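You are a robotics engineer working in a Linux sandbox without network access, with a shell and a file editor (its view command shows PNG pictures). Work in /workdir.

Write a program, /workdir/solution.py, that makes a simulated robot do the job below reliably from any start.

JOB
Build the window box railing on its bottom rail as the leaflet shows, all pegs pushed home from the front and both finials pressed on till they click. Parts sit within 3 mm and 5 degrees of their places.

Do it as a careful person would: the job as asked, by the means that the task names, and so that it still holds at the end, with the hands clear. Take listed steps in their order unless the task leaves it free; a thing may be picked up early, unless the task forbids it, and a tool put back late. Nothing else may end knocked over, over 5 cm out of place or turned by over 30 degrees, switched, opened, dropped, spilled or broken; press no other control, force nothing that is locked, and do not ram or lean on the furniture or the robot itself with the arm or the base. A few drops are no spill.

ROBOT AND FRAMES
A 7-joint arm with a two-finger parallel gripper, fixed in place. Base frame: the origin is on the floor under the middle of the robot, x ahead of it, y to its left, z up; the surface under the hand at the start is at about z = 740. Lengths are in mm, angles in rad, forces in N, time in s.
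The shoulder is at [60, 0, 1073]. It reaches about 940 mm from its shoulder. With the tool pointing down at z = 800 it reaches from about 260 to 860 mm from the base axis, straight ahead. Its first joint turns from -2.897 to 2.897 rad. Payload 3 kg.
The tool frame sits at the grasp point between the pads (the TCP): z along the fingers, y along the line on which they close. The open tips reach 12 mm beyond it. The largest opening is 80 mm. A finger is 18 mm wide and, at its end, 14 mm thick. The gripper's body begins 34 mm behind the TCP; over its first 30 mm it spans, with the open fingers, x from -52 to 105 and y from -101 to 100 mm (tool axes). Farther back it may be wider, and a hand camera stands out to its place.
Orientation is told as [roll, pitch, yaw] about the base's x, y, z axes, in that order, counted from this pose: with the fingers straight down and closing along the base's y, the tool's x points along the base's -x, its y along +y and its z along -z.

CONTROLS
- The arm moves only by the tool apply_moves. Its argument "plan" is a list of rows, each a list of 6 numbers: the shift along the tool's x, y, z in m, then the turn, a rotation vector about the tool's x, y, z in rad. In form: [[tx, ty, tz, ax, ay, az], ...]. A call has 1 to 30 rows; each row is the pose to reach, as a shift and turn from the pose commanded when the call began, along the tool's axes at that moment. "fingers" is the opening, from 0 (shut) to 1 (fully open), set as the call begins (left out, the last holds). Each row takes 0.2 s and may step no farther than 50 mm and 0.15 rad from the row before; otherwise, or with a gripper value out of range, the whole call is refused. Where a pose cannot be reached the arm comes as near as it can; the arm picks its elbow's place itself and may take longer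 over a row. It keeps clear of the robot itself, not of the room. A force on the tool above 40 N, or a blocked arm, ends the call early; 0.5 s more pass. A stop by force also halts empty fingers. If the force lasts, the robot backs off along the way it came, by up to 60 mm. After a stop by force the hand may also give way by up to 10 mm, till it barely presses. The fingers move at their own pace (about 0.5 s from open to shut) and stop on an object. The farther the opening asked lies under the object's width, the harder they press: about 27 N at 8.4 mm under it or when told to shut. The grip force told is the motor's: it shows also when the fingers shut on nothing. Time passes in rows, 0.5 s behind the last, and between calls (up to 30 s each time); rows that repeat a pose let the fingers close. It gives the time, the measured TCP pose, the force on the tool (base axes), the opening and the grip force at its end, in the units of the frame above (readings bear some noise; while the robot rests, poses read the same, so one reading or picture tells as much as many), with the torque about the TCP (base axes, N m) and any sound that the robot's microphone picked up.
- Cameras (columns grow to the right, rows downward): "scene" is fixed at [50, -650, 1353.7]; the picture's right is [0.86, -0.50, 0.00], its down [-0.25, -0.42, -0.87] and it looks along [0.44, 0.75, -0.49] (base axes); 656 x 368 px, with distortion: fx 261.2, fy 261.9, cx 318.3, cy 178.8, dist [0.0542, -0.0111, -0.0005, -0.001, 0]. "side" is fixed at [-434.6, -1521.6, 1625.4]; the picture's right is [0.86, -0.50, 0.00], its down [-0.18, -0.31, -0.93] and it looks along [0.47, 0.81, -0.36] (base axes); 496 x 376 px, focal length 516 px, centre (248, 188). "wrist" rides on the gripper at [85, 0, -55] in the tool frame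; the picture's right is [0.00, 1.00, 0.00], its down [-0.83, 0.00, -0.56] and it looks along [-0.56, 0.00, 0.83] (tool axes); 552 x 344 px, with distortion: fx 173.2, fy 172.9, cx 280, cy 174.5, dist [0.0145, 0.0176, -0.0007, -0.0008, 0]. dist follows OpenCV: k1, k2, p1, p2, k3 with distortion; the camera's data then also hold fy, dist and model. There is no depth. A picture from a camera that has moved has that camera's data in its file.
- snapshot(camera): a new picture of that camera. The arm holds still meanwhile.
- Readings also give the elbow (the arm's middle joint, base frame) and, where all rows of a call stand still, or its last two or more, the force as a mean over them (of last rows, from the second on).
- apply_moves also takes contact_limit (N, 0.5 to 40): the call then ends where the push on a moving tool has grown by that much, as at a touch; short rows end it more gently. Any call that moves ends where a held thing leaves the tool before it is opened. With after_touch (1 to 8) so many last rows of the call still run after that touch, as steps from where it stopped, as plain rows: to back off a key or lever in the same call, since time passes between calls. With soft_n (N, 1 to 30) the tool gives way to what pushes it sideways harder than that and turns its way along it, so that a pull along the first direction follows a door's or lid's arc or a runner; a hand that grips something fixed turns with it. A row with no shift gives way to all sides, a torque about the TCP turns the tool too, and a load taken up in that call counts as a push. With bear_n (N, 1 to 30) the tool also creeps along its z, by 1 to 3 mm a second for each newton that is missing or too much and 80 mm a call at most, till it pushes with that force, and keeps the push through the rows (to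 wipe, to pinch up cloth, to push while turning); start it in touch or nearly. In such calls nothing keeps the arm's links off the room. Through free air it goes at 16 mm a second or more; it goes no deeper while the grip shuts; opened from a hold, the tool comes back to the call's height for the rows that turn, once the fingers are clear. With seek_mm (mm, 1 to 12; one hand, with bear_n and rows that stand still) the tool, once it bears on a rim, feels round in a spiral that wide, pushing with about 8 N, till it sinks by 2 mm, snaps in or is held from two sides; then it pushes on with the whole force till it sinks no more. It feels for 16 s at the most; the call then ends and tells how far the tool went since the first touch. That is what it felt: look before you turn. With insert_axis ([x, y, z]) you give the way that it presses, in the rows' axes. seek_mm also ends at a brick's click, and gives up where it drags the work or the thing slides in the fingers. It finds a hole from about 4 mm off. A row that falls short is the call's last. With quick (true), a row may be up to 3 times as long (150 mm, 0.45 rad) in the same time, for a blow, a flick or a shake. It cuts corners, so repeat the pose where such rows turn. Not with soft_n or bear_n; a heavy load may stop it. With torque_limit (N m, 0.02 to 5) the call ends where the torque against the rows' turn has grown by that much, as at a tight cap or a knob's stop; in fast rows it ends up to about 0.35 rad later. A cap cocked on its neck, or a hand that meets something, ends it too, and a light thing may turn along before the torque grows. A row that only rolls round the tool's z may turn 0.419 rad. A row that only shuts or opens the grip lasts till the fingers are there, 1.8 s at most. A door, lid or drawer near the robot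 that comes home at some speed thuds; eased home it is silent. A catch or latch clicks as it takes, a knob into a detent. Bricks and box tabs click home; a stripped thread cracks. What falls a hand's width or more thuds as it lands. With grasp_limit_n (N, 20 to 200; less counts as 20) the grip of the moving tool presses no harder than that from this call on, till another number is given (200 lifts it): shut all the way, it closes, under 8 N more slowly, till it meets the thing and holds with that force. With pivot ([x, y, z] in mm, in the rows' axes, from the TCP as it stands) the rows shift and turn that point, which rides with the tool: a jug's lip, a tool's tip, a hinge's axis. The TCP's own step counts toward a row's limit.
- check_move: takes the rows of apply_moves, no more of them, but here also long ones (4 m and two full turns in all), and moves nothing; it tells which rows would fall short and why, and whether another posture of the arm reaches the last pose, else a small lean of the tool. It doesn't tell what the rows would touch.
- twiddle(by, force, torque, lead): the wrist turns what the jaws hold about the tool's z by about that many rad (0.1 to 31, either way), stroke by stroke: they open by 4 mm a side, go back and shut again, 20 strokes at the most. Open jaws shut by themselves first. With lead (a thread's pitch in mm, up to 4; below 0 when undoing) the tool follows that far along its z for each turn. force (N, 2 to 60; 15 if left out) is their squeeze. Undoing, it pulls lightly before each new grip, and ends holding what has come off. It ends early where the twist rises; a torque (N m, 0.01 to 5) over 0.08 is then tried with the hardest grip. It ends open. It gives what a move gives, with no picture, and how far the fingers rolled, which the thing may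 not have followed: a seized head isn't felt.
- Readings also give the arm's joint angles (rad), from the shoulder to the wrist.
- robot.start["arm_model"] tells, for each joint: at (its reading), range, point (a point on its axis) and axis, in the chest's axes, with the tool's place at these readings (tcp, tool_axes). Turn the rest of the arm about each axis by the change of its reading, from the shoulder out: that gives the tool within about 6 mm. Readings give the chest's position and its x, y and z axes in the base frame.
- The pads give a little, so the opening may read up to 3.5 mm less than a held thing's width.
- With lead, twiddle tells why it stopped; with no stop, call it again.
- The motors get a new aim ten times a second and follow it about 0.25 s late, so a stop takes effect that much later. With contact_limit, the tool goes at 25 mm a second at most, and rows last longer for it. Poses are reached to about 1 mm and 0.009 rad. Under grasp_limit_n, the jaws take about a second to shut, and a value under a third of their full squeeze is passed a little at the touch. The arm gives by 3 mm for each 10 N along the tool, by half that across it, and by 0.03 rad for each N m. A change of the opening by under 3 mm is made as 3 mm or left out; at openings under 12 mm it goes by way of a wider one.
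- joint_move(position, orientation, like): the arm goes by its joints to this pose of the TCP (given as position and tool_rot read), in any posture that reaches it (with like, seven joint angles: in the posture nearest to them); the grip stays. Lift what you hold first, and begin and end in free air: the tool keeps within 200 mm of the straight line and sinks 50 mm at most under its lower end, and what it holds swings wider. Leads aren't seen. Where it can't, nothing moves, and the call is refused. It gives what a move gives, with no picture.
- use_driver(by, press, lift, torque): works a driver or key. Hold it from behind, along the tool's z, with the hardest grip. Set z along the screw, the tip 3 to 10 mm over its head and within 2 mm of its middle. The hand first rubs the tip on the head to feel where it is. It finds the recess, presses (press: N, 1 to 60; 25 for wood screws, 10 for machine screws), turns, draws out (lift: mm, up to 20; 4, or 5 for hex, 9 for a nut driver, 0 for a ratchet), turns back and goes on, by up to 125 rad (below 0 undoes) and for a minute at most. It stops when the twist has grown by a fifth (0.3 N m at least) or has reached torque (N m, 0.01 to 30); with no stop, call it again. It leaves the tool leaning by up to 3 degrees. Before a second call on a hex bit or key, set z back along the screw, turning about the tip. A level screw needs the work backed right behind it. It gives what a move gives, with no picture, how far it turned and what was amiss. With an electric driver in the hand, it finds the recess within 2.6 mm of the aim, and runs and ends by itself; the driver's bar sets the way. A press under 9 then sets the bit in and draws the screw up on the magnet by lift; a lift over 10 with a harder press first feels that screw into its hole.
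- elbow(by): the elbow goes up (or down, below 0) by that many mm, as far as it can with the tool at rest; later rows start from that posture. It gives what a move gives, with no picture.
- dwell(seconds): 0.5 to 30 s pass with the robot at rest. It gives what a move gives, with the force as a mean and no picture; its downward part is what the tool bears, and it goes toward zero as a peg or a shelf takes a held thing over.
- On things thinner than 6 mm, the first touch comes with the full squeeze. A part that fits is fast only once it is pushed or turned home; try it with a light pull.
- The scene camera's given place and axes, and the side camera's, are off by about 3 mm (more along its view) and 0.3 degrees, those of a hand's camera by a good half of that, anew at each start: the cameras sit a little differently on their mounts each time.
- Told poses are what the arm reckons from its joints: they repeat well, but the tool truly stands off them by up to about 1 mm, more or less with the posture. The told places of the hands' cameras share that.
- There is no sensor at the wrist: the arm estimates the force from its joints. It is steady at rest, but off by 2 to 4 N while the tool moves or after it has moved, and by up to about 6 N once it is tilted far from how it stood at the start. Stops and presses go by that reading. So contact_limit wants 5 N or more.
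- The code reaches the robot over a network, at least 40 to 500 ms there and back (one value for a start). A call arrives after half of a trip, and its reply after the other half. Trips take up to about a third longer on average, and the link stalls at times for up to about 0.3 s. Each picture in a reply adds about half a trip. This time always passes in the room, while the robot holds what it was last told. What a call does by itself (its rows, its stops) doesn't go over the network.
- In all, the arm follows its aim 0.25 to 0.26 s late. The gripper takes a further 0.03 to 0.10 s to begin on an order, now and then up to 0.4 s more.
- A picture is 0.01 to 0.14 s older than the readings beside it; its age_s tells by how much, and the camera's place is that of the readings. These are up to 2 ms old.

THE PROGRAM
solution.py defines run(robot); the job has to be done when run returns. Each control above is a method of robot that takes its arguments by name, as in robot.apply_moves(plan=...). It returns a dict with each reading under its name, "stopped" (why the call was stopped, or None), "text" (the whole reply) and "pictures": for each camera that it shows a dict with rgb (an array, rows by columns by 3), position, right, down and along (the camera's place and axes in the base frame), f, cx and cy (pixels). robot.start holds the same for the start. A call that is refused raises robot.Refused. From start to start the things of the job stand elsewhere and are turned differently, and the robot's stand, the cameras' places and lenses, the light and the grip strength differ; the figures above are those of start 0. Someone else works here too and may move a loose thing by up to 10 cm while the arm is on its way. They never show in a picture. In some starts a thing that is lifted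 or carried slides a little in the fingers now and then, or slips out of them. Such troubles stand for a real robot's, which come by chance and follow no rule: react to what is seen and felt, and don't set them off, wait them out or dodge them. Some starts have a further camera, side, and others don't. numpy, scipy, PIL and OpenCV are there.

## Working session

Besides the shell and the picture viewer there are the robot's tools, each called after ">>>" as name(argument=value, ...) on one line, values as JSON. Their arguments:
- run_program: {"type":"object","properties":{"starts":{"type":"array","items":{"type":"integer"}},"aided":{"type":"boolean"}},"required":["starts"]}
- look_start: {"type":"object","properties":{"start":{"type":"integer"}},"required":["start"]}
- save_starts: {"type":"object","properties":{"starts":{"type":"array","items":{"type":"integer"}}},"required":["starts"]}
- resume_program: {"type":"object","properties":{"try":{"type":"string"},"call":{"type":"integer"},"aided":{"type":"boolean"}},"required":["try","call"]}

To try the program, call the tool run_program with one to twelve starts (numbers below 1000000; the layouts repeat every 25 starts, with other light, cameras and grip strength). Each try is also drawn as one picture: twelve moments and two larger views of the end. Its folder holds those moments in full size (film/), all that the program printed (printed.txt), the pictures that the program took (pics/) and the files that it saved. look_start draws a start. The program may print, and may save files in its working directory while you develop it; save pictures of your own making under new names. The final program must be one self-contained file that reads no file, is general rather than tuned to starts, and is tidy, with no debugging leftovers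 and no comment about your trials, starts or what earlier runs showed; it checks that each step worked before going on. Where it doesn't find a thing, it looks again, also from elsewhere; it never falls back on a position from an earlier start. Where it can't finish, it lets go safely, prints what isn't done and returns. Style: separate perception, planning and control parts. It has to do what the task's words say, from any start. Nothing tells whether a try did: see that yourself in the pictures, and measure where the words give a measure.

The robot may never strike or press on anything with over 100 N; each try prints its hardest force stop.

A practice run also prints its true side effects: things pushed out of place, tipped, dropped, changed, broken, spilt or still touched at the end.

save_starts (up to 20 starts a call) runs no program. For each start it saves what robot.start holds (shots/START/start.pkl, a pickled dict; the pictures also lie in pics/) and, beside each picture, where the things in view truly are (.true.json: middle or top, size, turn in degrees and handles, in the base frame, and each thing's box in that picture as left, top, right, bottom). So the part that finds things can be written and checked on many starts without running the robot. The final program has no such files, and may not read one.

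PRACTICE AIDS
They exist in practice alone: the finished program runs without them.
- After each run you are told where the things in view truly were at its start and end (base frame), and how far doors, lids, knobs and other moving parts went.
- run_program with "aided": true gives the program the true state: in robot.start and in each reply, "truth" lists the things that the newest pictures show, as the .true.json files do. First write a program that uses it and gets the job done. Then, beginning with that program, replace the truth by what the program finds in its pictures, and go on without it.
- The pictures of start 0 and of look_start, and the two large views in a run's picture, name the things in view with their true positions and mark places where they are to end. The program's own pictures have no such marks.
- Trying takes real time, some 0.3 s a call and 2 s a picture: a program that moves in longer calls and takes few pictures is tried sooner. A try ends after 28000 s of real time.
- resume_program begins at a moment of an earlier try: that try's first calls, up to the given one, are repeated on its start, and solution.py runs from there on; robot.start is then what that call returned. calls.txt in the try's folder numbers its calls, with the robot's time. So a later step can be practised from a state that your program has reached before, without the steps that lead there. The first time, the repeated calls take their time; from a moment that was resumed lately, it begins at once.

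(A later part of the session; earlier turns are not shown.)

>>> run_program(starts=[0,1,2,3,4,5,6,7,8,9,10,11], aided=true)

```text
start 0: the program ran to its end; ended at 20 s after 15 calls; force stops 0; side effects: none; picture: runs/004_start0/film.png
truly, at the start (base frame, mm): heart board middle [415.0, 485.0, 824.0], turned -90.0 degrees; fir board middle [415.0, 555.0, 824.0], turned -90.0 degrees; heart board middle [475.0, 555.0, 824.0], turned -90.0 degrees; fir board middle [475.0, 485.0, 824.0], turned -90.0 degrees; heart board middle [595.0, 485.0, 824.0], turned -90.0 degrees; fir board middle [535.0, 485.0, 824.0], turned -90.0 degrees; heart board middle [535.0, 555.0, 824.0], turned -90.0 degrees; railing post middle [762.0, -237.0, 757.0], turned 93.0 degrees; peg middle [503.0, -96.0, 760.0], turned -88.0 degrees; peg middle [502.0, -132.0, 760.0], turned -90.0 degrees; railing post middle [441.0, -73.0, 760.0], turned 107.0 degrees; peg middle [502.0, -168.0, 760.0], turned -90.0 degrees; peg middle [502.0, -204.0, 760.0], turned -90.0 degrees; top rail middle [430.0, 181.0, 767.0], turned -90.0 degrees; finial middle [411.0, -126.0, 764.0], turned -80.0 degrees; finial middle [410.0, -185.0, 764.0], turned -90.0 degrees
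truly, at the end (base frame, mm): heart board middle [415.0, 485.0, 824.0], turned -90.0 degrees; fir board middle [415.0, 555.0, 824.0], turned -90.0 degrees; heart board middle [475.0, 555.0, 824.0], turned -90.0 degrees; fir board middle [475.0, 485.0, 824.0], turned -90.0 degrees; heart board middle [595.0, 485.0, 824.0], turned -90.0 degrees; fir board middle [535.0, 485.0, 824.0], turned -90.0 degrees; heart board middle [535.0, 555.0, 824.0], turned -90.0 degrees; railing post middle [762.0, -237.0, 757.0], turned 93.0 degrees; peg middle [503.0, -96.0, 760.0], turned -88.0 degrees; peg middle [502.0, -132.0, 760.0], turned -90.0 degrees; railing post middle [441.0, -73.0, 760.0], turned 107.0 degrees; peg middle [502.0, -168.0, 760.0], turned -90.0 degrees; peg middle [502.0, -204.0, 760.0], turned -90.0 degrees; top rail middle [430.0, 181.0, 767.0], turned -90.0 degrees; finial middle [411.0, -126.0, 764.0], turned -80.0 degrees; finial middle [410.0, -185.0, 764.0], turned -90.0 degrees
], [0.0, 1.0, 0.0], [0.0, 0.0, 1.0]]
SNAP 3 wrist s 0.49 ['stopped', 'text', 'taken', 'truth', 'pictures', 'tag', 'last']
GO [ 458.    85.9 1020.5] 1.01 [] time: 12.1 | position: [458.0, 85.9, 1020.2] | tool_rot: [0.002, 0.112, -1.313] | force: [0.4, 0.6, 0.8] | ft_torque: [-0.28, 0.06, -0.01] | gripper_width: 80.0 | gripper_force: 0.2 | joint angles: [-0.08, -0.367, 0.251, 2.585, 0.25, 0.939, 1.318] | elbow: [22.9, 23.9, 1396.9] | joints allow a turn about the tool's z of: [1.396, -5.934] | chest position: [-0.2, -0.1, 1072.9] | chest axes: [[1.0, 0.0, 0.0], [0.0, 1.0, 0.0], [0.0, 0.0, 1.0]]
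SNAP 4 wrist s 0.71 ['stopped', 'text', 'taken', 'truth', 'pictures', 'tag', 'last']
GO [ 451.9 -115.   999.2] 1.21 [] time: 15.1 | position: [452.0, -114.9, 999.2] | tool_rot: [0.004, 0.511, -0.002] | force: [-0.3, 2.9, -0.5] | ft_torque: [-0.18, -0.11, 0.03] | gripper_width: 80.0 | gripper_force: 0.1 | joint angles: [-0.161, -0.023, -0.073, 2.25, -0.112, 1.417, -0.185] | elbow: [133.1, -18.0, 1391.1] | joints allow a turn about the tool's z of: [2.094, -3.316] | chest position: [-0.2, -0.1, 1072.9] | chest axes: [[1.0, 0.0, 0.0], [0.0, 1.0, 0.0], [0.0, 0.0, 1.0]]
SNAP 5 wrist s 0.57 ['stopped', 'text', 'taken', 'truth', 'pictures', 'tag', 'last']
GO [ 589.5 -135.  1016.5] 0.63 [] time: 16.8 | position: [590.0, -134.6, 1016.7] | tool_rot: [0.0, 0.166, -0.002] | force: [-0.6, 1.5, 0.6] | ft_torque: [-0.13, -0.1, 0.07] | gripper_width: 80.0 | gripper_force: 0.1 | joint angles: [-0.166, 0.141, -0.073, 2.005, -0.031, 1.157, -0.223] | elbow: [182.9, -27.0, 1373.9] | joints allow a turn about the tool's z of: [2.269, -3.316] | chest position: [-0.2, -0.1, 1072.9] | chest axes: [[1.0, 0.0, 0.0], [0.0, 1.0, 0.0], [0.0, 0.0, 1.0]]
SNAP 6 wrist s 0.63 ['stopped', 'text', 'taken', 'truth', 'pictures', 'tag', 'last']
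GO [ 506.7 -143.5 1020.6] 1.17 [] time: 19.8 | position: [506.7, -143.6, 1020.4] | tool_rot: [-0.001, 0.211, 1.307] | force: [0.8, 1.0, -0.4] | ft_torque: [-0.16, 0.15, 0.06] | gripper_width: 80.0 | gripper_force: 0.1 | joint angles: [-0.162, -0.168, -0.084, 2.403, -0.283, 0.927, -1.379] | elbow: [86.9, -10.9, 1398.0] | joints allow a turn about the tool's z of: [3.491, -2.269] | chest position: [-0.2, -0.1, 1072.9] | chest axes: [[1.0, 0.0, 0.0], [0.0, 1.0, 0.0], [0.0, 0.0, 1.0]]
SNAP 7 wrist s 0.85 ['stopped', 'text', 'taken', 'truth', 'pictures', 'tag', 'last']
SNAP 8 scene  0.62 ['stopped', 'text', 'taken', 'truth', 'pictures', 'tag', 'last']
1798473978.2006068

start 1: the program ran to its end; ended at 28 s after 15 calls; force stops 0; side effects: none; picture: runs/004_start1/film.png
truly, at the start (base frame, mm): heart board middle [-14.0, 672.0, 824.0], turned -45.0 degrees; fir board middle [-64.0, 721.0, 824.0], turned -45.0 degrees; heart board middle [-22.0, 764.0, 824.0], turned -45.0 degrees; fir board middle [28.0, 714.0, 824.0], turned -45.0 degrees; heart board middle [113.0, 799.0, 824.0], turned -45.0 degrees; fir board middle [70.0, 757.0, 824.0], turned -45.0 degrees; heart board middle [21.0, 806.0, 824.0], turned -45.0 degrees; railing post middle [290.0, 418.0, 792.0], turned -135.0 degrees; peg middle [458.0, 323.0, 760.0], turned -45.0 degrees; peg middle [484.0, 298.0, 760.0], turned -45.0 degrees; railing post middle [653.0, 465.0, 757.0], turned 53.0 degrees; peg middle [509.0, 272.0, 760.0], turned -45.0 degrees; peg middle [535.0, 247.0, 760.0], turned -45.0 degrees; top rail middle [194.0, 456.0, 767.0], turned -45.0 degrees; finial middle [309.0, 242.0, 764.0], turned -74.0 degrees; finial middle [421.0, 178.0, 764.0], turned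 -77.0 degrees
truly, at the end (base frame, mm): heart board middle [-14.0, 672.0, 824.0], turned -45.0 degrees; fir board middle [-64.0, 721.0, 824.0], turned -45.0 degrees; heart board middle [-22.0, 764.0, 824.0], turned -45.0 degrees; fir board middle [28.0, 714.0, 824.0], turned -45.0 degrees; heart board middle [113.0, 799.0, 824.0], turned -45.0 degrees; fir board middle [70.0, 757.0, 824.0], turned -45.0 degrees; heart board middle [21.0, 806.0, 824.0], turned -45.0 degrees; railing post middle [290.0, 418.0, 792.0], turned -135.0 degrees; peg middle [458.0, 323.0, 760.0], turned -45.0 degrees; peg middle [484.0, 298.0, 760.0], turned -45.0 degrees; railing post middle [653.0, 465.0, 757.0], turned 53.0 degrees; peg middle [509.0, 272.0, 760.0], turned -45.0 degrees; peg middle [535.0, 247.0, 760.0], turned -45.0 degrees; top rail middle [194.0, 456.0, 767.0], turned -45.0 degrees; finial middle [309.0, 242.0, 764.0], turned -74.0 degrees; finial middle [421.0, 178.0, 764.0], turned -77.0 degrees
.0, 0.0, 0.0], [0.0, 1.0, 0.0], [0.0, 0.0, 1.0]]
SNAP 3 wrist s 0.62 ['stopped', 'text', 'taken', 'truth', 'pictures', 'tag', 'last']
GO [ 298.1  420.  1020.5] 1.17 [] time: 15.1 | position: [298.5, 419.7, 1020.4] | tool_rot: [0.003, 0.108, -0.526] | force: [-0.7, 0.1, -0.3] | ft_torque: [-0.12, 0.03, -0.12] | gripper_width: 80.0 | gripper_force: 0.0 | joint angles: [0.764, -0.134, 0.255, 2.36, 0.178, 0.92, 1.433] | elbow: [72.0, 40.0, 1397.1] | joints allow a turn about the tool's z of: [0.524, -5.061] | chest position: [-0.0, -0.1, 1073.0] | chest axes: [[1.0, 0.0, 0.0], [0.0, 1.0, 0.0], [0.0, 0.0, 1.0]]
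SNAP 4 wrist s 0.83 ['stopped', 'text', 'taken', 'truth', 'pictures', 'tag', 'last']
GO [435.9 273.6 999.2] 1.36 [] time: 19.1 | position: [436.0, 273.4, 998.5] | tool_rot: [0.0, 0.513, 0.787] | force: [0.8, -0.3, 0.6] | ft_torque: [-0.14, 0.17, 0.07] | gripper_width: 80.0 | gripper_force: 0.0 | joint angles: [0.595, 0.141, 0.063, 2.039, -0.072, 1.471, -0.101] | elbow: [162.2, 74.8, 1373.9] | joints allow a turn about the tool's z of: [2.094, -3.491] | chest position: [-0.0, -0.1, 1073.0] | chest axes: [[1.0, -0.0001, 0.0], [0.0001, 1.0, 0.0], [0.0, 0.0, 1.0]]
SNAP 5 wrist s 0.8 ['stopped', 'text', 'taken', 'truth', 'pictures', 'tag', 'last']
GO [ 547.3  356.8 1016.5] 0.98 [] time: 22.3 | position: [547.4, 356.1, 1016.0] | tool_rot: [-0.003, 0.164, 0.784] | force: [0.9, -0.1, 0.5] | ft_torque: [-0.06, 0.23, -0.03] | gripper_width: 80.0 | gripper_force: 0.0 | joint angles: [0.646, 0.307, -0.009, 1.772, -0.026, 1.223, -0.136] | elbow: [200.1, 104.0, 1348.9] | joints allow a turn about the tool's z of: [2.269, -3.665] | chest position: [-0.0, -0.1, 1073.0] | chest axes: [[1.0, 0.0, 0.0], [0.0, 1.0, 0.0], [0.0, 0.0, 1.0]]
SNAP 6 wrist s 1.15 ['stopped', 'text', 'taken', 'truth', 'pictures', 'tag', 'last']
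GO [ 494.7  292.2 1020.6] 1.5 [] time: 26.4 | position: [494.7, 291.7, 1020.2] | tool_rot: [-0.003, 0.213, 2.094] | force: [1.0, -0.1, 0.2] | ft_torque: [0.04, 0.19, -0.11] | gripper_width: 80.0 | gripper_force: 0.1 | joint angles: [0.581, 0.0, 0.07, 2.206, -0.257, 0.974, -1.295] | elbow: [126.1, 49.9, 1388.9] | joints allow a turn about the tool's z of: [3.316, -2.269] | chest position: [-0.0, -0.1, 1073.0] | chest axes: [[1.0, 0.0, 0.0], [0.0, 1.0, 0.0], [0.0, 0.0, 1.0]]
SNAP 7 wrist s 0.74 ['stopped', 'text', 'taken', 'truth', 'pictures', 'tag', 'last']
SNAP 8 scene  1.09 ['stopped', 'text', 'taken', 'truth', 'pictures', 'tag', 'last']
1798473980.945877

start 2: the program ran to its end; ended at 19 s after 15 calls; force stops 0; side effects: none; picture: runs/004_start2/film.png
truly, at the start (base frame, mm): heart board middle [-14.0, 672.0, 824.0], turned -45.0 degrees; fir board middle [-64.0, 721.0, 824.0], turned -45.0 degrees; heart board middle [-21.0, 764.0, 824.0], turned -45.0 degrees; fir board middle [28.0, 714.0, 824.0], turned -45.0 degrees; heart board middle [113.0, 799.0, 824.0], turned -45.0 degrees; fir board middle [71.0, 757.0, 824.0], turned -45.0 degrees; heart board middle [21.0, 806.0, 824.0], turned -45.0 degrees; railing post middle [365.0, 383.0, 757.0], turned -127.0 degrees; peg middle [482.0, 460.0, 747.0], turned -179.0 degrees; peg middle [489.0, 302.0, 760.0], turned -43.0 degrees; railing post middle [448.0, 299.0, 774.0], turned -153.0 degrees; peg middle [509.0, 272.0, 760.0], turned -45.0 degrees; peg middle [535.0, 246.0, 760.0], turned -45.0 degrees; top rail middle [194.0, 456.0, 767.0], turned -45.0 degrees; finial middle [328.0, 216.0, 764.0], turned -61.0 degrees; finial middle [453.0, 208.0, 764.0], turned -53.0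 degrees
truly, at the end (base frame, mm): heart board middle [-14.0, 672.0, 824.0], turned -45.0 degrees; fir board middle [-64.0, 721.0, 824.0], turned -45.0 degrees; heart board middle [-21.0, 764.0, 824.0], turned -45.0 degrees; fir board middle [28.0, 714.0, 824.0], turned -45.0 degrees; heart board middle [113.0, 799.0, 824.0], turned -45.0 degrees; fir board middle [71.0, 757.0, 824.0], turned -45.0 degrees; heart board middle [21.0, 806.0, 824.0], turned -45.0 degrees; railing post middle [365.0, 383.0, 757.0], turned -127.0 degrees; peg middle [482.0, 460.0, 747.0], turned -179.0 degrees; peg middle [489.0, 302.0, 760.0], turned -43.0 degrees; railing post middle [448.0, 299.0, 774.0], turned -153.0 degrees; peg middle [509.0, 272.0, 760.0], turned -45.0 degrees; peg middle [535.0, 246.0, 760.0], turned -45.0 degrees; top rail middle [194.0, 456.0, 767.0], turned -45.0 degrees; finial middle [328.0, 216.0, 764.0], turned -61.0 degrees; finial middle [453.0, 208.0, 764.0], turned -53.0 degrees
 | chest axes: [[1.0, 0.0, 0.0], [0.0, 1.0, 0.0], [0.0, 0.0, 1.0]]
SNAP 3 wrist s 0.45 ['stopped', 'text', 'taken', 'truth', 'pictures', 'tag', 'last']
GO [ 298.4  420.  1020.5] 1.0 [] time: 11.1 | position: [298.4, 419.6, 1020.5] | tool_rot: [0.0, 0.114, -0.526] | force: [0.0, 1.5, 0.7] | ft_torque: [-0.17, 0.13, 0.11] | gripper_width: 79.9 | gripper_force: 0.0 | joint angles: [0.909, -0.129, 0.11, 2.358, 0.161, 0.922, 1.445] | elbow: [78.0, 37.1, 1397.0] | joints allow a turn about the tool's z of: [0.524, -5.061] | chest position: [0.0, -0.1, 1073.0] | chest axes: [[1.0, 0.0, 0.0], [0.0, 1.0, 0.0], [0.0, 0.0, 1.0]]
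SNAP 4 wrist s 0.67 ['stopped', 'text', 'taken', 'truth', 'pictures', 'tag', 'last']
GO [436.1 273.6 999.2] 1.1 [] time: 13.9 | position: [436.2, 273.4, 999.5] | tool_rot: [0.002, 0.508, 0.782] | force: [1.5, 0.6, 2.4] | ft_torque: [0.02, 0.05, 0.19] | gripper_width: 79.9 | gripper_force: 0.0 | joint angles: [0.728, 0.14, -0.075, 2.039, -0.052, 1.468, -0.113] | elbow: [158.0, 79.0, 1373.8] | joints allow a turn about the tool's z of: [2.094, -3.491] | chest position: [0.0, -0.1, 1073.0] | chest axes: [[1.0, 0.0, 0.0], [0.0, 1.0, 0.0], [0.0, 0.0, 1.0]]
SNAP 5 wrist s 0.64 ['stopped', 'text', 'taken', 'truth', 'pictures', 'tag', 'last']
GO [ 547.6  356.8 1016.5] 0.69 [] time: 15.5 | position: [547.9, 357.1, 1016.3] | tool_rot: [0.0, 0.163, 0.785] | force: [-1.3, 2.6, 1.9] | ft_torque: [-0.27, -0.17, 0.12] | gripper_width: 79.9 | gripper_force: 0.0 | joint angles: [0.749, 0.312, -0.122, 1.766, 0.012, 1.225, -0.162] | elbow: [195.2, 111.9, 1349.0] | joints allow a turn about the tool's z of: [2.269, -3.491] | chest position: [0.0, -0.1, 1073.0] | chest axes: [[1.0, 0.0, 0.0], [0.0, 1.0, 0.0], [0.0, 0.0, 1.0]]
SNAP 6 wrist s 0.65 ['stopped', 'text', 'taken', 'truth', 'pictures', 'tag', 'last']
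GO [ 495.   292.2 1020.6] 1.18 [] time: 18.5 | position: [495.4, 291.9, 1020.4] | tool_rot: [0.005, 0.21, 2.098] | force: [0.0, 2.1, -0.2] | ft_torque: [-0.26, 0.05, 0.2] | gripper_width: 79.9 | gripper_force: 0.0 | joint angles: [0.689, 0.005, -0.04, 2.199, -0.251, 0.983, -1.306] | elbow: [127.0, 51.1, 1388.8] | joints allow a turn about the tool's z of: [3.316, -2.269] | chest position: [0.0, -0.1, 1073.0] | chest axes: [[1.0, 0.0, 0.0], [0.0, 1.0, 0.0], [0.0, 0.0, 1.0]]
SNAP 7 wrist s 1.01 ['stopped', 'text', 'taken', 'truth', 'pictures', 'tag', 'last']
SNAP 8 scene  0.71 ['stopped', 'text', 'taken', 'truth', 'pictures', 'tag', 'last']
1798473993.2230923

start 3: the program ran to its end; ended at 19 s after 15 calls; force stops 0; side effects: none; picture: runs/004_start3/film.png
truly, at the start (base frame, mm): heart board middle [21.0, 636.0, 824.0], turned -45.0 degrees; fir board middle [-28.0, 686.0, 824.0], turned -45.0 degrees; heart board middle [14.0, 728.0, 824.0], turned -45.0 degrees; fir board middle [64.0, 679.0, 824.0], turned -45.0 degrees; heart board middle [148.0, 764.0, 824.0], turned -45.0 degrees; fir board middle [106.0, 721.0, 824.0], turned -45.0 degrees; heart board middle [57.0, 771.0, 824.0], turned -45.0 degrees; railing post middle [378.0, 400.0, 840.0], turned 132.0 degrees; peg middle [494.0, 287.0, 760.0], turned -45.0 degrees; peg middle [519.0, 262.0, 760.0], turned -45.0 degrees; railing post middle [664.0, 506.0, 757.0], turned -106.0 degrees; peg middle [545.0, 237.0, 760.0], turned -45.0 degrees; peg middle [570.0, 211.0, 760.0], turned -45.0 degrees; top rail middle [230.0, 421.0, 767.0], turned -45.0 degrees; finial middle [425.0, 358.0, 764.0], turned -59.0 degrees; finial middle [431.0, 219.0, 764.0], turned -64.0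 degrees
truly, at the end (base frame, mm): heart board middle [21.0, 636.0, 824.0], turned -45.0 degrees; fir board middle [-28.0, 686.0, 824.0], turned -45.0 degrees; heart board middle [14.0, 728.0, 824.0], turned -45.0 degrees; fir board middle [64.0, 679.0, 824.0], turned -45.0 degrees; heart board middle [148.0, 764.0, 824.0], turned -45.0 degrees; fir board middle [106.0, 721.0, 824.0], turned -45.0 degrees; heart board middle [57.0, 771.0, 824.0], turned -45.0 degrees; railing post middle [378.0, 400.0, 840.0], turned 132.0 degrees; peg middle [494.0, 287.0, 760.0], turned -45.0 degrees; peg middle [519.0, 262.0, 760.0], turned -45.0 degrees; railing post middle [664.0, 506.0, 757.0], turned -106.0 degrees; peg middle [545.0, 237.0, 760.0], turned -45.0 degrees; peg middle [570.0, 211.0, 760.0], turned -45.0 degrees; top rail middle [230.0, 421.0, 767.0], turned -45.0 degrees; finial middle [425.0, 358.0, 764.0], turned -59.0 degrees; finial middle [431.0, 219.0, 764.0], turned -64.0 degrees
[[1.0, 0.0, 0.0], [0.0, 1.0, 0.0], [0.0, 0.0, 1.0]]
SNAP 3 wrist s 0.45 ['stopped', 'text', 'taken', 'truth', 'pictures', 'tag', 'last']
GO [ 333.8  384.6 1020.5] 1.03 [] time: 11.4 | position: [333.3, 384.3, 1021.0] | tool_rot: [0.003, 0.11, -0.527] | force: [-0.3, 1.0, 0.9] | ft_torque: [-0.24, 0.12, 0.09] | gripper_width: 80.1 | gripper_force: 0.1 | joint angles: [0.988, -0.159, -0.066, 2.388, 0.124, 0.927, 1.374] | elbow: [82.0, 23.0, 1398.1] | joints allow a turn about the tool's z of: [0.698, -5.061] | chest position: [-0.1, 0.0, 1073.0] | chest axes: [[1.0, 0.0, 0.0], [0.0, 1.0, 0.0], [0.0, 0.0, 1.0]]
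SNAP 4 wrist s 0.67 ['stopped', 'text', 'taken', 'truth', 'pictures', 'tag', 'last']
GO [471.6 238.2 999.2] 0.98 [] time: 14.3 | position: [471.8, 237.9, 999.2] | tool_rot: [0.001, 0.513, 0.782] | force: [-0.1, 1.1, 0.3] | ft_torque: [-0.2, 0.13, -0.01] | gripper_width: 80.1 | gripper_force: 0.1 | joint angles: [0.801, 0.171, -0.244, 2.005, -0.072, 1.471, -0.208] | elbow: [167.0, 81.1, 1370.9] | joints allow a turn about the tool's z of: [2.269, -3.491] | chest position: [-0.1, 0.0, 1073.0] | chest axes: [[1.0, 0.0, 0.0], [0.0, 1.0, 0.0], [0.0, 0.0, 1.0]]
SNAP 5 wrist s 0.53 ['stopped', 'text', 'taken', 'truth', 'pictures', 'tag', 'last']
GO [ 583.1  321.4 1016.5] 0.62 [] time: 16.0 | position: [583.3, 321.5, 1016.3] | tool_rot: [-0.002, 0.166, 0.787] | force: [-1.5, -0.4, 0.1] | ft_torque: [-0.01, -0.17, 0.07] | gripper_width: 80.1 | gripper_force: 0.1 | joint angles: [0.824, 0.353, -0.298, 1.724, 0.061, 1.239, -0.278] | elbow: [202.2, 118.1, 1342.0] | joints allow a turn about the tool's z of: [2.443, -3.491] | chest position: [-0.1, 0.0, 1073.0] | chest axes: [[1.0, 0.0, 0.0], [0.0, 1.0, 0.0], [0.0, 0.0, 1.0]]
SNAP 6 wrist s 0.53 ['stopped', 'text', 'taken', 'truth', 'pictures', 'tag', 'last']
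GO [ 530.4  256.8 1020.6] 1.17 [] time: 18.9 | position: [530.1, 256.8, 1020.7] | tool_rot: [-0.004, 0.211, 2.091] | force: [0.3, -0.6, 1.5] | ft_torque: [0.09, 0.04, 0.22] | gripper_width: 80.1 | gripper_force: 0.0 | joint angles: [0.764, 0.024, -0.209, 2.18, -0.255, 0.956, -1.386] | elbow: [135.9, 49.1, 1386.9] | joints allow a turn about the tool's z of: [3.316, -2.094] | chest position: [-0.1, 0.0, 1073.0] | chest axes: [[1.0, 0.0, 0.0], [0.0, 1.0, 0.0], [0.0, 0.0, 1.0]]
SNAP 7 wrist s 0.77 ['stopped', 'text', 'taken', 'truth', 'pictures', 'tag', 'last']
SNAP 8 scene  0.73 ['stopped', 'text', 'taken', 'truth', 'pictures', 'tag', 'last']
1798473976.9692724

start 4: the program ran to its end; ended at 25 s after 15 calls; force stops 0; side effects: none; picture: runs/004_start4/film.png
truly, at the start (base frame, mm): heart board middle [415.0, 485.0, 824.0], turned -90.0 degrees; fir board middle [415.0, 555.0, 824.0], turned -90.0 degrees; heart board middle [475.0, 555.0, 824.0], turned -90.0 degrees; fir board middle [475.0, 485.0, 824.0], turned -90.0 degrees; heart board middle [595.0, 485.0, 824.0], turned -90.0 degrees; fir board middle [535.0, 485.0, 824.0], turned -90.0 degrees; heart board middle [535.0, 555.0, 824.0], turned -90.0 degrees; railing post middle [699.0, -178.0, 757.0], turned 133.0 degrees; peg middle [502.0, -96.0, 760.0], turned -90.0 degrees; peg middle [502.0, -132.0, 760.0], turned -90.0 degrees; railing post middle [614.0, -69.0, 757.0], turned -85.0 degrees; peg middle [502.0, -168.0, 760.0], turned -90.0 degrees; peg middle [502.0, -204.0, 760.0], turned -90.0 degrees; top rail middle [422.0, 211.0, 767.0], turned -92.0 degrees; finial middle [327.0, -19.0, 764.0], turned -64.0 degrees; finial middle [362.0, -208.0, 764.0],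 turned -69.0 degrees
truly, at the end (base frame, mm): heart board middle [415.0, 485.0, 824.0], turned -90.0 degrees; fir board middle [415.0, 555.0, 824.0], turned -90.0 degrees; heart board middle [475.0, 555.0, 824.0], turned -90.0 degrees; fir board middle [475.0, 485.0, 824.0], turned -90.0 degrees; heart board middle [595.0, 485.0, 824.0], turned -90.0 degrees; fir board middle [535.0, 485.0, 824.0], turned -90.0 degrees; heart board middle [535.0, 555.0, 824.0], turned -90.0 degrees; railing post middle [699.0, -178.0, 757.0], turned 133.0 degrees; peg middle [502.0, -96.0, 760.0], turned -90.0 degrees; peg middle [502.0, -132.0, 760.0], turned -90.0 degrees; railing post middle [614.0, -69.0, 757.0], turned -85.0 degrees; peg middle [502.0, -168.0, 760.0], turned -90.0 degrees; peg middle [502.0, -204.0, 760.0], turned -90.0 degrees; top rail middle [422.0, 211.0, 767.0], turned -92.0 degrees; finial middle [327.0, -19.0, 764.0], turned -64.0 degrees; finial middle [362.0, -208.0, 764.0], turned -69.0 degrees
, [0.0, 1.0, 0.0], [0.0, 0.0, 1.0]]
SNAP 3 wrist s 0.55 ['stopped', 'text', 'taken', 'truth', 'pictures', 'tag', 'last']
GO [ 458.    85.9 1020.5] 1.2 [] time: 14.1 | position: [458.4, 85.9, 1021.1] | tool_rot: [0.004, 0.112, -1.307] | force: [-0.6, 0.7, -0.2] | ft_torque: [-0.04, -0.15, -0.23] | gripper_width: 79.9 | gripper_force: 0.0 | joint angles: [0.003, -0.361, 0.169, 2.583, 0.213, 0.934, 1.34] | elbow: [23.9, 13.9, 1397.0] | joints allow a turn about the tool's z of: [1.396, -5.934] | chest position: [0.1, 0.0, 1073.1] | chest axes: [[1.0, 0.0, 0.0], [0.0, 1.0, 0.0], [0.0, 0.0, 1.0]]
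SNAP 4 wrist s 0.82 ['stopped', 'text', 'taken', 'truth', 'pictures', 'tag', 'last']
GO [ 451.9 -115.   999.2] 1.22 [] time: 17.6 | position: [451.7, -115.2, 999.3] | tool_rot: [0.0, 0.51, -0.002] | force: [0.0, 0.2, 0.3] | ft_torque: [0.11, -0.31, -0.05] | gripper_width: 79.9 | gripper_force: 0.1 | joint angles: [-0.075, -0.026, -0.157, 2.253, -0.117, 1.414, -0.182] | elbow: [131.9, -17.9, 1391.0] | joints allow a turn about the tool's z of: [2.094, -3.316] | chest position: [0.1, 0.0, 1073.1] | chest axes: [[1.0, -0.0001, 0.0], [0.0001, 1.0, 0.0], [0.0, 0.0, 1.0]]
SNAP 5 wrist s 0.58 ['stopped', 'text', 'taken', 'truth', 'pictures', 'tag', 'last']
GO [ 589.5 -135.  1016.5] 0.78 [] time: 19.9 | position: [589.7, -134.9, 1016.9] | tool_rot: [-0.002, 0.163, 0.002] | force: [-0.2, -0.3, -0.1] | ft_torque: [0.01, -0.17, -0.01] | gripper_width: 79.9 | gripper_force: 0.0 | joint angles: [-0.087, 0.14, -0.155, 2.007, -0.021, 1.154, -0.236] | elbow: [182.9, -23.8, 1375.0] | joints allow a turn about the tool's z of: [2.269, -3.316] | chest position: [0.1, 0.0, 1073.1] | chest axes: [[1.0, 0.0, 0.0], [0.0, 1.0, 0.0], [0.0, 0.0, 1.0]]
SNAP 6 wrist s 0.86 ['stopped', 'text', 'taken', 'truth', 'pictures', 'tag', 'last']
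GO [ 506.7 -143.5 1020.6] 1.3 [] time: 23.4 | position: [507.2, -143.2, 1021.0] | tool_rot: [0.002, 0.213, 1.313] | force: [-0.1, -0.9, 0.4] | ft_torque: [0.15, -0.15, -0.03] | gripper_width: 79.9 | gripper_force: 0.1 | joint angles: [-0.084, -0.168, -0.159, 2.398, -0.298, 0.935, -1.372] | elbow: [86.0, -14.9, 1397.8] | joints allow a turn about the tool's z of: [3.491, -2.269] | chest position: [0.1, 0.0, 1073.1] | chest axes: [[1.0, 0.0, 0.0], [0.0, 1.0, 0.0], [0.0, 0.0, 1.0]]
SNAP 7 wrist s 0.67 ['stopped', 'text', 'taken', 'truth', 'pictures', 'tag', 'last']
SNAP 8 scene  1.14 ['stopped', 'text', 'taken', 'truth', 'pictures', 'tag', 'last']
1798473979.6533952

start 5: the program ran to its end; ended at 22 s after 15 calls; force stops 0; side effects: none; picture: runs/004_start5/film.png
truly, at the start (base frame, mm): heart board middle [-14.0, 672.0, 824.0], turned -45.0 degrees; fir board middle [-64.0, 721.0, 824.0], turned -45.0 degrees; heart board middle [-22.0, 764.0, 824.0], turned -45.0 degrees; fir board middle [28.0, 714.0, 824.0], turned -45.0 degrees; heart board middle [113.0, 799.0, 824.0], turned -45.0 degrees; fir board middle [70.0, 757.0, 824.0], turned -45.0 degrees; heart board middle [21.0, 806.0, 824.0], turned -45.0 degrees; railing post middle [290.0, 445.0, 757.0], turned 61.0 degrees; peg middle [458.0, 323.0, 760.0], turned -45.0 degrees; peg middle [484.0, 298.0, 760.0], turned -45.0 degrees; railing post middle [689.0, 448.0, 757.0], turned -154.0 degrees; peg middle [509.0, 272.0, 760.0], turned -45.0 degrees; peg middle [535.0, 247.0, 760.0], turned -45.0 degrees; top rail middle [203.0, 434.0, 767.0], turned 138.0 degrees; finial middle [407.0, 241.0, 764.0], turned -69.0 degrees; finial middle [404.0, 127.0, 764.0], turned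 -26.0 degrees
truly, at the end (base frame, mm): heart board middle [-14.0, 672.0, 824.0], turned -45.0 degrees; fir board middle [-64.0, 721.0, 824.0], turned -45.0 degrees; heart board middle [-22.0, 764.0, 824.0], turned -45.0 degrees; fir board middle [28.0, 714.0, 824.0], turned -45.0 degrees; heart board middle [113.0, 799.0, 824.0], turned -45.0 degrees; fir board middle [70.0, 757.0, 824.0], turned -45.0 degrees; heart board middle [21.0, 806.0, 824.0], turned -45.0 degrees; railing post middle [290.0, 445.0, 757.0], turned 61.0 degrees; peg middle [458.0, 323.0, 760.0], turned -45.0 degrees; peg middle [484.0, 298.0, 760.0], turned -45.0 degrees; railing post middle [689.0, 448.0, 757.0], turned -154.0 degrees; peg middle [509.0, 272.0, 760.0], turned -45.0 degrees; peg middle [535.0, 247.0, 760.0], turned -45.0 degrees; top rail middle [203.0, 434.0, 767.0], turned 138.0 degrees; finial middle [407.0, 241.0, 764.0], turned -69.0 degrees; finial middle [404.0, 127.0, 764.0], turned -26.0 degrees
0.0, 0.0], [0.0, 1.0, 0.0], [0.0, 0.0, 1.0]]
SNAP 3 wrist s 0.59 ['stopped', 'text', 'taken', 'truth', 'pictures', 'tag', 'last']
GO [ 298.1  420.  1020.5] 1.16 [] time: 13.0 | position: [298.2, 419.7, 1020.4] | tool_rot: [0.003, 0.107, -0.527] | force: [-1.4, 0.4, 0.0] | ft_torque: [-0.03, 0.03, 0.12] | gripper_width: 80.1 | gripper_force: 0.1 | joint angles: [0.871, -0.133, 0.15, 2.361, 0.161, 0.916, 1.449] | elbow: [76.0, 38.0, 1397.1] | joints allow a turn about the tool's z of: [0.524, -5.061] | chest position: [0.1, 0.0, 1073.1] | chest axes: [[1.0, 0.0, 0.0], [0.0, 1.0, 0.0], [0.0, 0.0, 1.0]]
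SNAP 4 wrist s 0.8 ['stopped', 'text', 'taken', 'truth', 'pictures', 'tag', 'last']
GO [435.9 273.6 999.2] 1.07 [] time: 16.3 | position: [436.3, 273.7, 999.3] | tool_rot: [-0.002, 0.51, 0.785] | force: [-0.6, -1.2, 3.5] | ft_torque: [0.12, -0.32, 0.04] | gripper_width: 80.1 | gripper_force: 0.0 | joint angles: [0.693, 0.141, -0.038, 2.037, -0.061, 1.47, -0.11] | elbow: [159.0, 77.9, 1374.0] | joints allow a turn about the tool's z of: [2.094, -3.491] | chest position: [0.0, 0.0, 1073.1] | chest axes: [[1.0, -0.0001, 0.0001], [0.0001, 1.0, 0.0], [-0.0001, 0.0, 1.0]]
SNAP 5 wrist s 0.64 ['stopped', 'text', 'taken', 'truth', 'pictures', 'tag', 'last']
GO [ 547.3  356.8 1016.5] 0.69 [] time: 18.4 | position: [547.9, 357.2, 1017.3] | tool_rot: [-0.003, 0.161, 0.782] | force: [1.3, -0.5, -1.5] | ft_torque: [-0.17, 0.1, 0.15] | gripper_width: 80.1 | gripper_force: 0.0 | joint angles: [0.716, 0.309, -0.084, 1.768, -0.002, 1.223, -0.148] | elbow: [196.0, 108.8, 1349.0] | joints allow a turn about the tool's z of: [2.269, -3.491] | chest position: [0.1, 0.0, 1073.1] | chest axes: [[1.0, 0.0, 0.0], [0.0, 1.0, 0.0], [0.0, 0.0, 1.0]]
SNAP 6 wrist s 1.09 ['stopped', 'text', 'taken', 'truth', 'pictures', 'tag', 'last']
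GO [ 494.7  292.2 1020.6] 1.33 [] time: 21.6 | position: [495.1, 292.7, 1021.1] | tool_rot: [-0.002, 0.218, 2.094] | force: [1.2, -1.1, 0.4] | ft_torque: [-0.07, 0.19, 0.08] | gripper_width: 80.1 | gripper_force: 0.0 | joint angles: [0.654, 0.002, -0.002, 2.201, -0.26, 0.981, -1.292] | elbow: [126.0, 51.0, 1388.8] | joints allow a turn about the tool's z of: [3.316, -2.269] | chest position: [0.1, 0.0, 1073.1] | chest axes: [[1.0, 0.0, 0.0], [0.0, 1.0, 0.0], [0.0, 0.0, 1.0]]
SNAP 7 wrist s 0.72 ['stopped', 'text', 'taken', 'truth', 'pictures', 'tag', 'last']
SNAP 8 scene  0.79 ['stopped', 'text', 'taken', 'truth', 'pictures', 'tag', 'last']
1798473991.7320158

start 6: the program ran to its end; ended at 25 s after 15 calls; force stops 0; side effects: none; picture: runs/004_start6/film.png
truly, at the start (base frame, mm): heart board middle [415.0, 485.0, 824.0], turned -90.0 degrees; fir board middle [415.0, 555.0, 824.0], turned -90.0 degrees; heart board middle [475.0, 555.0, 824.0], turned -90.0 degrees; fir board middle [475.0, 485.0, 824.0], turned -90.0 degrees; heart board middle [595.0, 485.0, 824.0], turned -90.0 degrees; fir board middle [535.0, 485.0, 824.0], turned -90.0 degrees; heart board middle [535.0, 555.0, 824.0], turned -90.0 degrees; railing post middle [491.0, 141.0, 757.0], turned 172.0 degrees; peg middle [502.0, -96.0, 760.0], turned -90.0 degrees; peg middle [502.0, -132.0, 760.0], turned -90.0 degrees; railing post middle [332.0, -175.0, 757.0], turned -138.0 degrees; peg middle [502.0, -168.0, 760.0], turned -90.0 degrees; peg middle [502.0, -204.0, 760.0], turned -90.0 degrees; top rail middle [410.0, 185.0, 767.0], turned -90.0 degrees; finial middle [337.0, -60.0, 764.0], turned -55.0 degrees; finial middle [420.0, -92.0, 764.0],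 turned -95.0 degrees
truly, at the end (base frame, mm): heart board middle [415.0, 485.0, 824.0], turned -90.0 degrees; fir board middle [415.0, 555.0, 824.0], turned -90.0 degrees; heart board middle [475.0, 555.0, 824.0], turned -90.0 degrees; fir board middle [475.0, 485.0, 824.0], turned -90.0 degrees; heart board middle [595.0, 485.0, 824.0], turned -90.0 degrees; fir board middle [535.0, 485.0, 824.0], turned -90.0 degrees; heart board middle [535.0, 555.0, 824.0], turned -90.0 degrees; railing post middle [491.0, 141.0, 757.0], turned 172.0 degrees; peg middle [502.0, -96.0, 760.0], turned -90.0 degrees; peg middle [502.0, -132.0, 760.0], turned -90.0 degrees; railing post middle [332.0, -175.0, 757.0], turned -138.0 degrees; peg middle [502.0, -168.0, 760.0], turned -90.0 degrees; peg middle [502.0, -204.0, 760.0], turned -90.0 degrees; top rail middle [410.0, 185.0, 767.0], turned -90.0 degrees; finial middle [337.0, -60.0, 764.0], turned -55.0 degrees; finial middle [420.0, -92.0, 764.0], turned -95.0 degrees
[[1.0, 0.0, 0.0], [0.0, 1.0, 0.0], [0.0, 0.0, 1.0]]
SNAP 3 wrist s 0.57 ['stopped', 'text', 'taken', 'truth', 'pictures', 'tag', 'last']
GO [ 458.    85.9 1020.5] 1.13 [] time: 13.4 | position: [458.0, 86.0, 1020.1] | tool_rot: [0.002, 0.114, -1.309] | force: [1.0, 0.9, 0.1] | ft_torque: [-0.14, 0.11, 0.03] | gripper_width: 80.0 | gripper_force: 0.1 | joint angles: [0.44, -0.37, -0.264, 2.59, 0.023, 0.915, 1.491] | elbow: [33.0, -35.9, 1396.1] | joints allow a turn about the tool's z of: [0.698, -5.934] | chest position: [0.1, 0.1, 1073.0] | chest axes: [[1.0, 0.0, -0.0001], [0.0, 1.0, 0.0], [0.0001, 0.0, 1.0]]
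SNAP 4 wrist s 0.75 ['stopped', 'text', 'taken', 'truth', 'pictures', 'tag', 'last']
GO [ 451.9 -115.   999.2] 1.14 [] time: 17.1 | position: [452.1, -115.1, 999.2] | tool_rot: [0.0, 0.508, 0.002] | force: [0.5, 1.5, -1.0] | ft_torque: [-0.15, 0.17, 0.14] | gripper_width: 80.0 | gripper_force: 0.1 | joint angles: [0.403, -0.031, -0.632, 2.251, -0.129, 1.414, -0.173] | elbow: [131.0, -23.0, 1391.1] | joints allow a turn about the tool's z of: [2.094, -3.491] | chest position: [0.1, 0.1, 1073.0] | chest axes: [[1.0, 0.0, 0.0], [0.0, 1.0, 0.0], [0.0, 0.0, 1.0]]
SNAP 5 wrist s 0.55 ['stopped', 'text', 'taken', 'truth', 'pictures', 'tag', 'last']
GO [ 589.5 -135.  1016.5] 0.71 [] time: 19.6 | position: [589.8, -135.0, 1016.2] | tool_rot: [0.002, 0.161, 0.002] | force: [-0.5, 0.8, 0.2] | ft_torque: [-0.19, -0.03, 0.09] | gripper_width: 80.0 | gripper_force: 0.1 | joint angles: [0.349, 0.166, -0.613, 2.011, 0.061, 1.152, -0.293] | elbow: [188.2, -4.1, 1373.0] | joints allow a turn about the tool's z of: [2.967, -3.316] | chest position: [0.1, 0.1, 1073.0] | chest axes: [[1.0, 0.0, 0.0], [0.0, 1.0, 0.0], [0.0, 0.0, 1.0]]
SNAP 6 wrist s 0.71 ['stopped', 'text', 'taken', 'truth', 'pictures', 'tag', 'last']
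GO [ 506.7 -143.5 1020.6] 1.13 [] time: 23.3 | position: [507.3, -143.0, 1020.1] | tool_rot: [0.0, 0.213, 1.309] | force: [0.5, 0.0, 1.2] | ft_torque: [0.22, 0.06, 0.03] | gripper_width: 80.0 | gripper_force: 0.1 | joint angles: [0.428, -0.206, -0.658, 2.391, -0.415, 0.967, -1.279] | elbow: [80.0, -46.0, 1396.2] | joints allow a turn about the tool's z of: [3.316, -2.793] | chest position: [0.1, 0.1, 1073.0] | chest axes: [[1.0, 0.0, 0.0], [0.0, 1.0, 0.0], [0.0, 0.0, 1.0]]
SNAP 7 wrist s 0.56 ['stopped', 'text', 'taken', 'truth', 'pictures', 'tag', 'last']
SNAP 8 scene  0.6 ['stopped', 'text', 'taken', 'truth', 'pictures', 'tag', 'last']
1798474011.6992378

start 7: the program ran to its end; ended at 24 s after 15 calls; force stops 0; side effects: none; picture: runs/004_start7/film.png
truly, at the start (base frame, mm): heart board middle [21.0, 636.0, 824.0], turned -45.0 degrees; fir board middle [-29.0, 686.0, 824.0], turned -45.0 degrees; heart board middle [14.0, 728.0, 824.0], turned -45.0 degrees; fir board middle [63.0, 679.0, 824.0], turned -45.0 degrees; heart board middle [148.0, 764.0, 824.0], turned -45.0 degrees; fir board middle [106.0, 721.0, 824.0], turned -45.0 degrees; heart board middle [56.0, 771.0, 824.0], turned -45.0 degrees; railing post middle [660.0, 354.0, 757.0], turned -136.0 degrees; peg middle [495.0, 289.0, 760.0], turned -47.0 degrees; peg middle [519.0, 262.0, 760.0], turned -45.0 degrees; railing post middle [511.0, 350.0, 760.0], turned 111.0 degrees; peg middle [545.0, 237.0, 760.0], turned -45.0 degrees; peg middle [570.0, 211.0, 760.0], turned -45.0 degrees; top rail middle [230.0, 421.0, 767.0], turned -45.0 degrees; finial middle [442.0, 209.0, 764.0], turned -45.0 degrees; finial middle [491.0, 159.0, 764.0], turned -45.0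 degrees
truly, at the end (base frame, mm): heart board middle [21.0, 636.0, 824.0], turned -45.0 degrees; fir board middle [-29.0, 686.0, 824.0], turned -45.0 degrees; heart board middle [14.0, 728.0, 824.0], turned -45.0 degrees; fir board middle [63.0, 679.0, 824.0], turned -45.0 degrees; heart board middle [148.0, 764.0, 824.0], turned -45.0 degrees; fir board middle [106.0, 721.0, 824.0], turned -45.0 degrees; heart board middle [56.0, 771.0, 824.0], turned -45.0 degrees; railing post middle [660.0, 354.0, 757.0], turned -136.0 degrees; peg middle [495.0, 289.0, 760.0], turned -47.0 degrees; peg middle [519.0, 262.0, 760.0], turned -45.0 degrees; railing post middle [511.0, 350.0, 760.0], turned 111.0 degrees; peg middle [545.0, 237.0, 760.0], turned -45.0 degrees; peg middle [570.0, 211.0, 760.0], turned -45.0 degrees; top rail middle [230.0, 421.0, 767.0], turned -45.0 degrees; finial middle [442.0, 209.0, 764.0], turned -45.0 degrees; finial middle [491.0, 159.0, 764.0], turned -45.0 degrees
s: [[1.0, 0.0, 0.0], [0.0, 1.0, 0.0], [0.0, 0.0, 1.0]]
SNAP 3 wrist s 0.55 ['stopped', 'text', 'taken', 'truth', 'pictures', 'tag', 'last']
GO [ 333.4  384.6 1020.5] 1.22 [] time: 13.1 | position: [333.2, 384.9, 1020.4] | tool_rot: [0.002, 0.108, -0.524] | force: [-0.3, 1.3, 2.7] | ft_torque: [-0.18, 0.16, -0.1] | gripper_width: 80.0 | gripper_force: 0.0 | joint angles: [1.031, -0.157, -0.108, 2.386, 0.113, 0.925, 1.381] | elbow: [83.9, 21.9, 1398.0] | joints allow a turn about the tool's z of: [0.698, -5.061] | chest position: [0.0, 0.1, 1072.8] | chest axes: [[1.0, 0.0, 0.0], [0.0, 1.0, 0.0], [0.0, 0.0, 1.0]]
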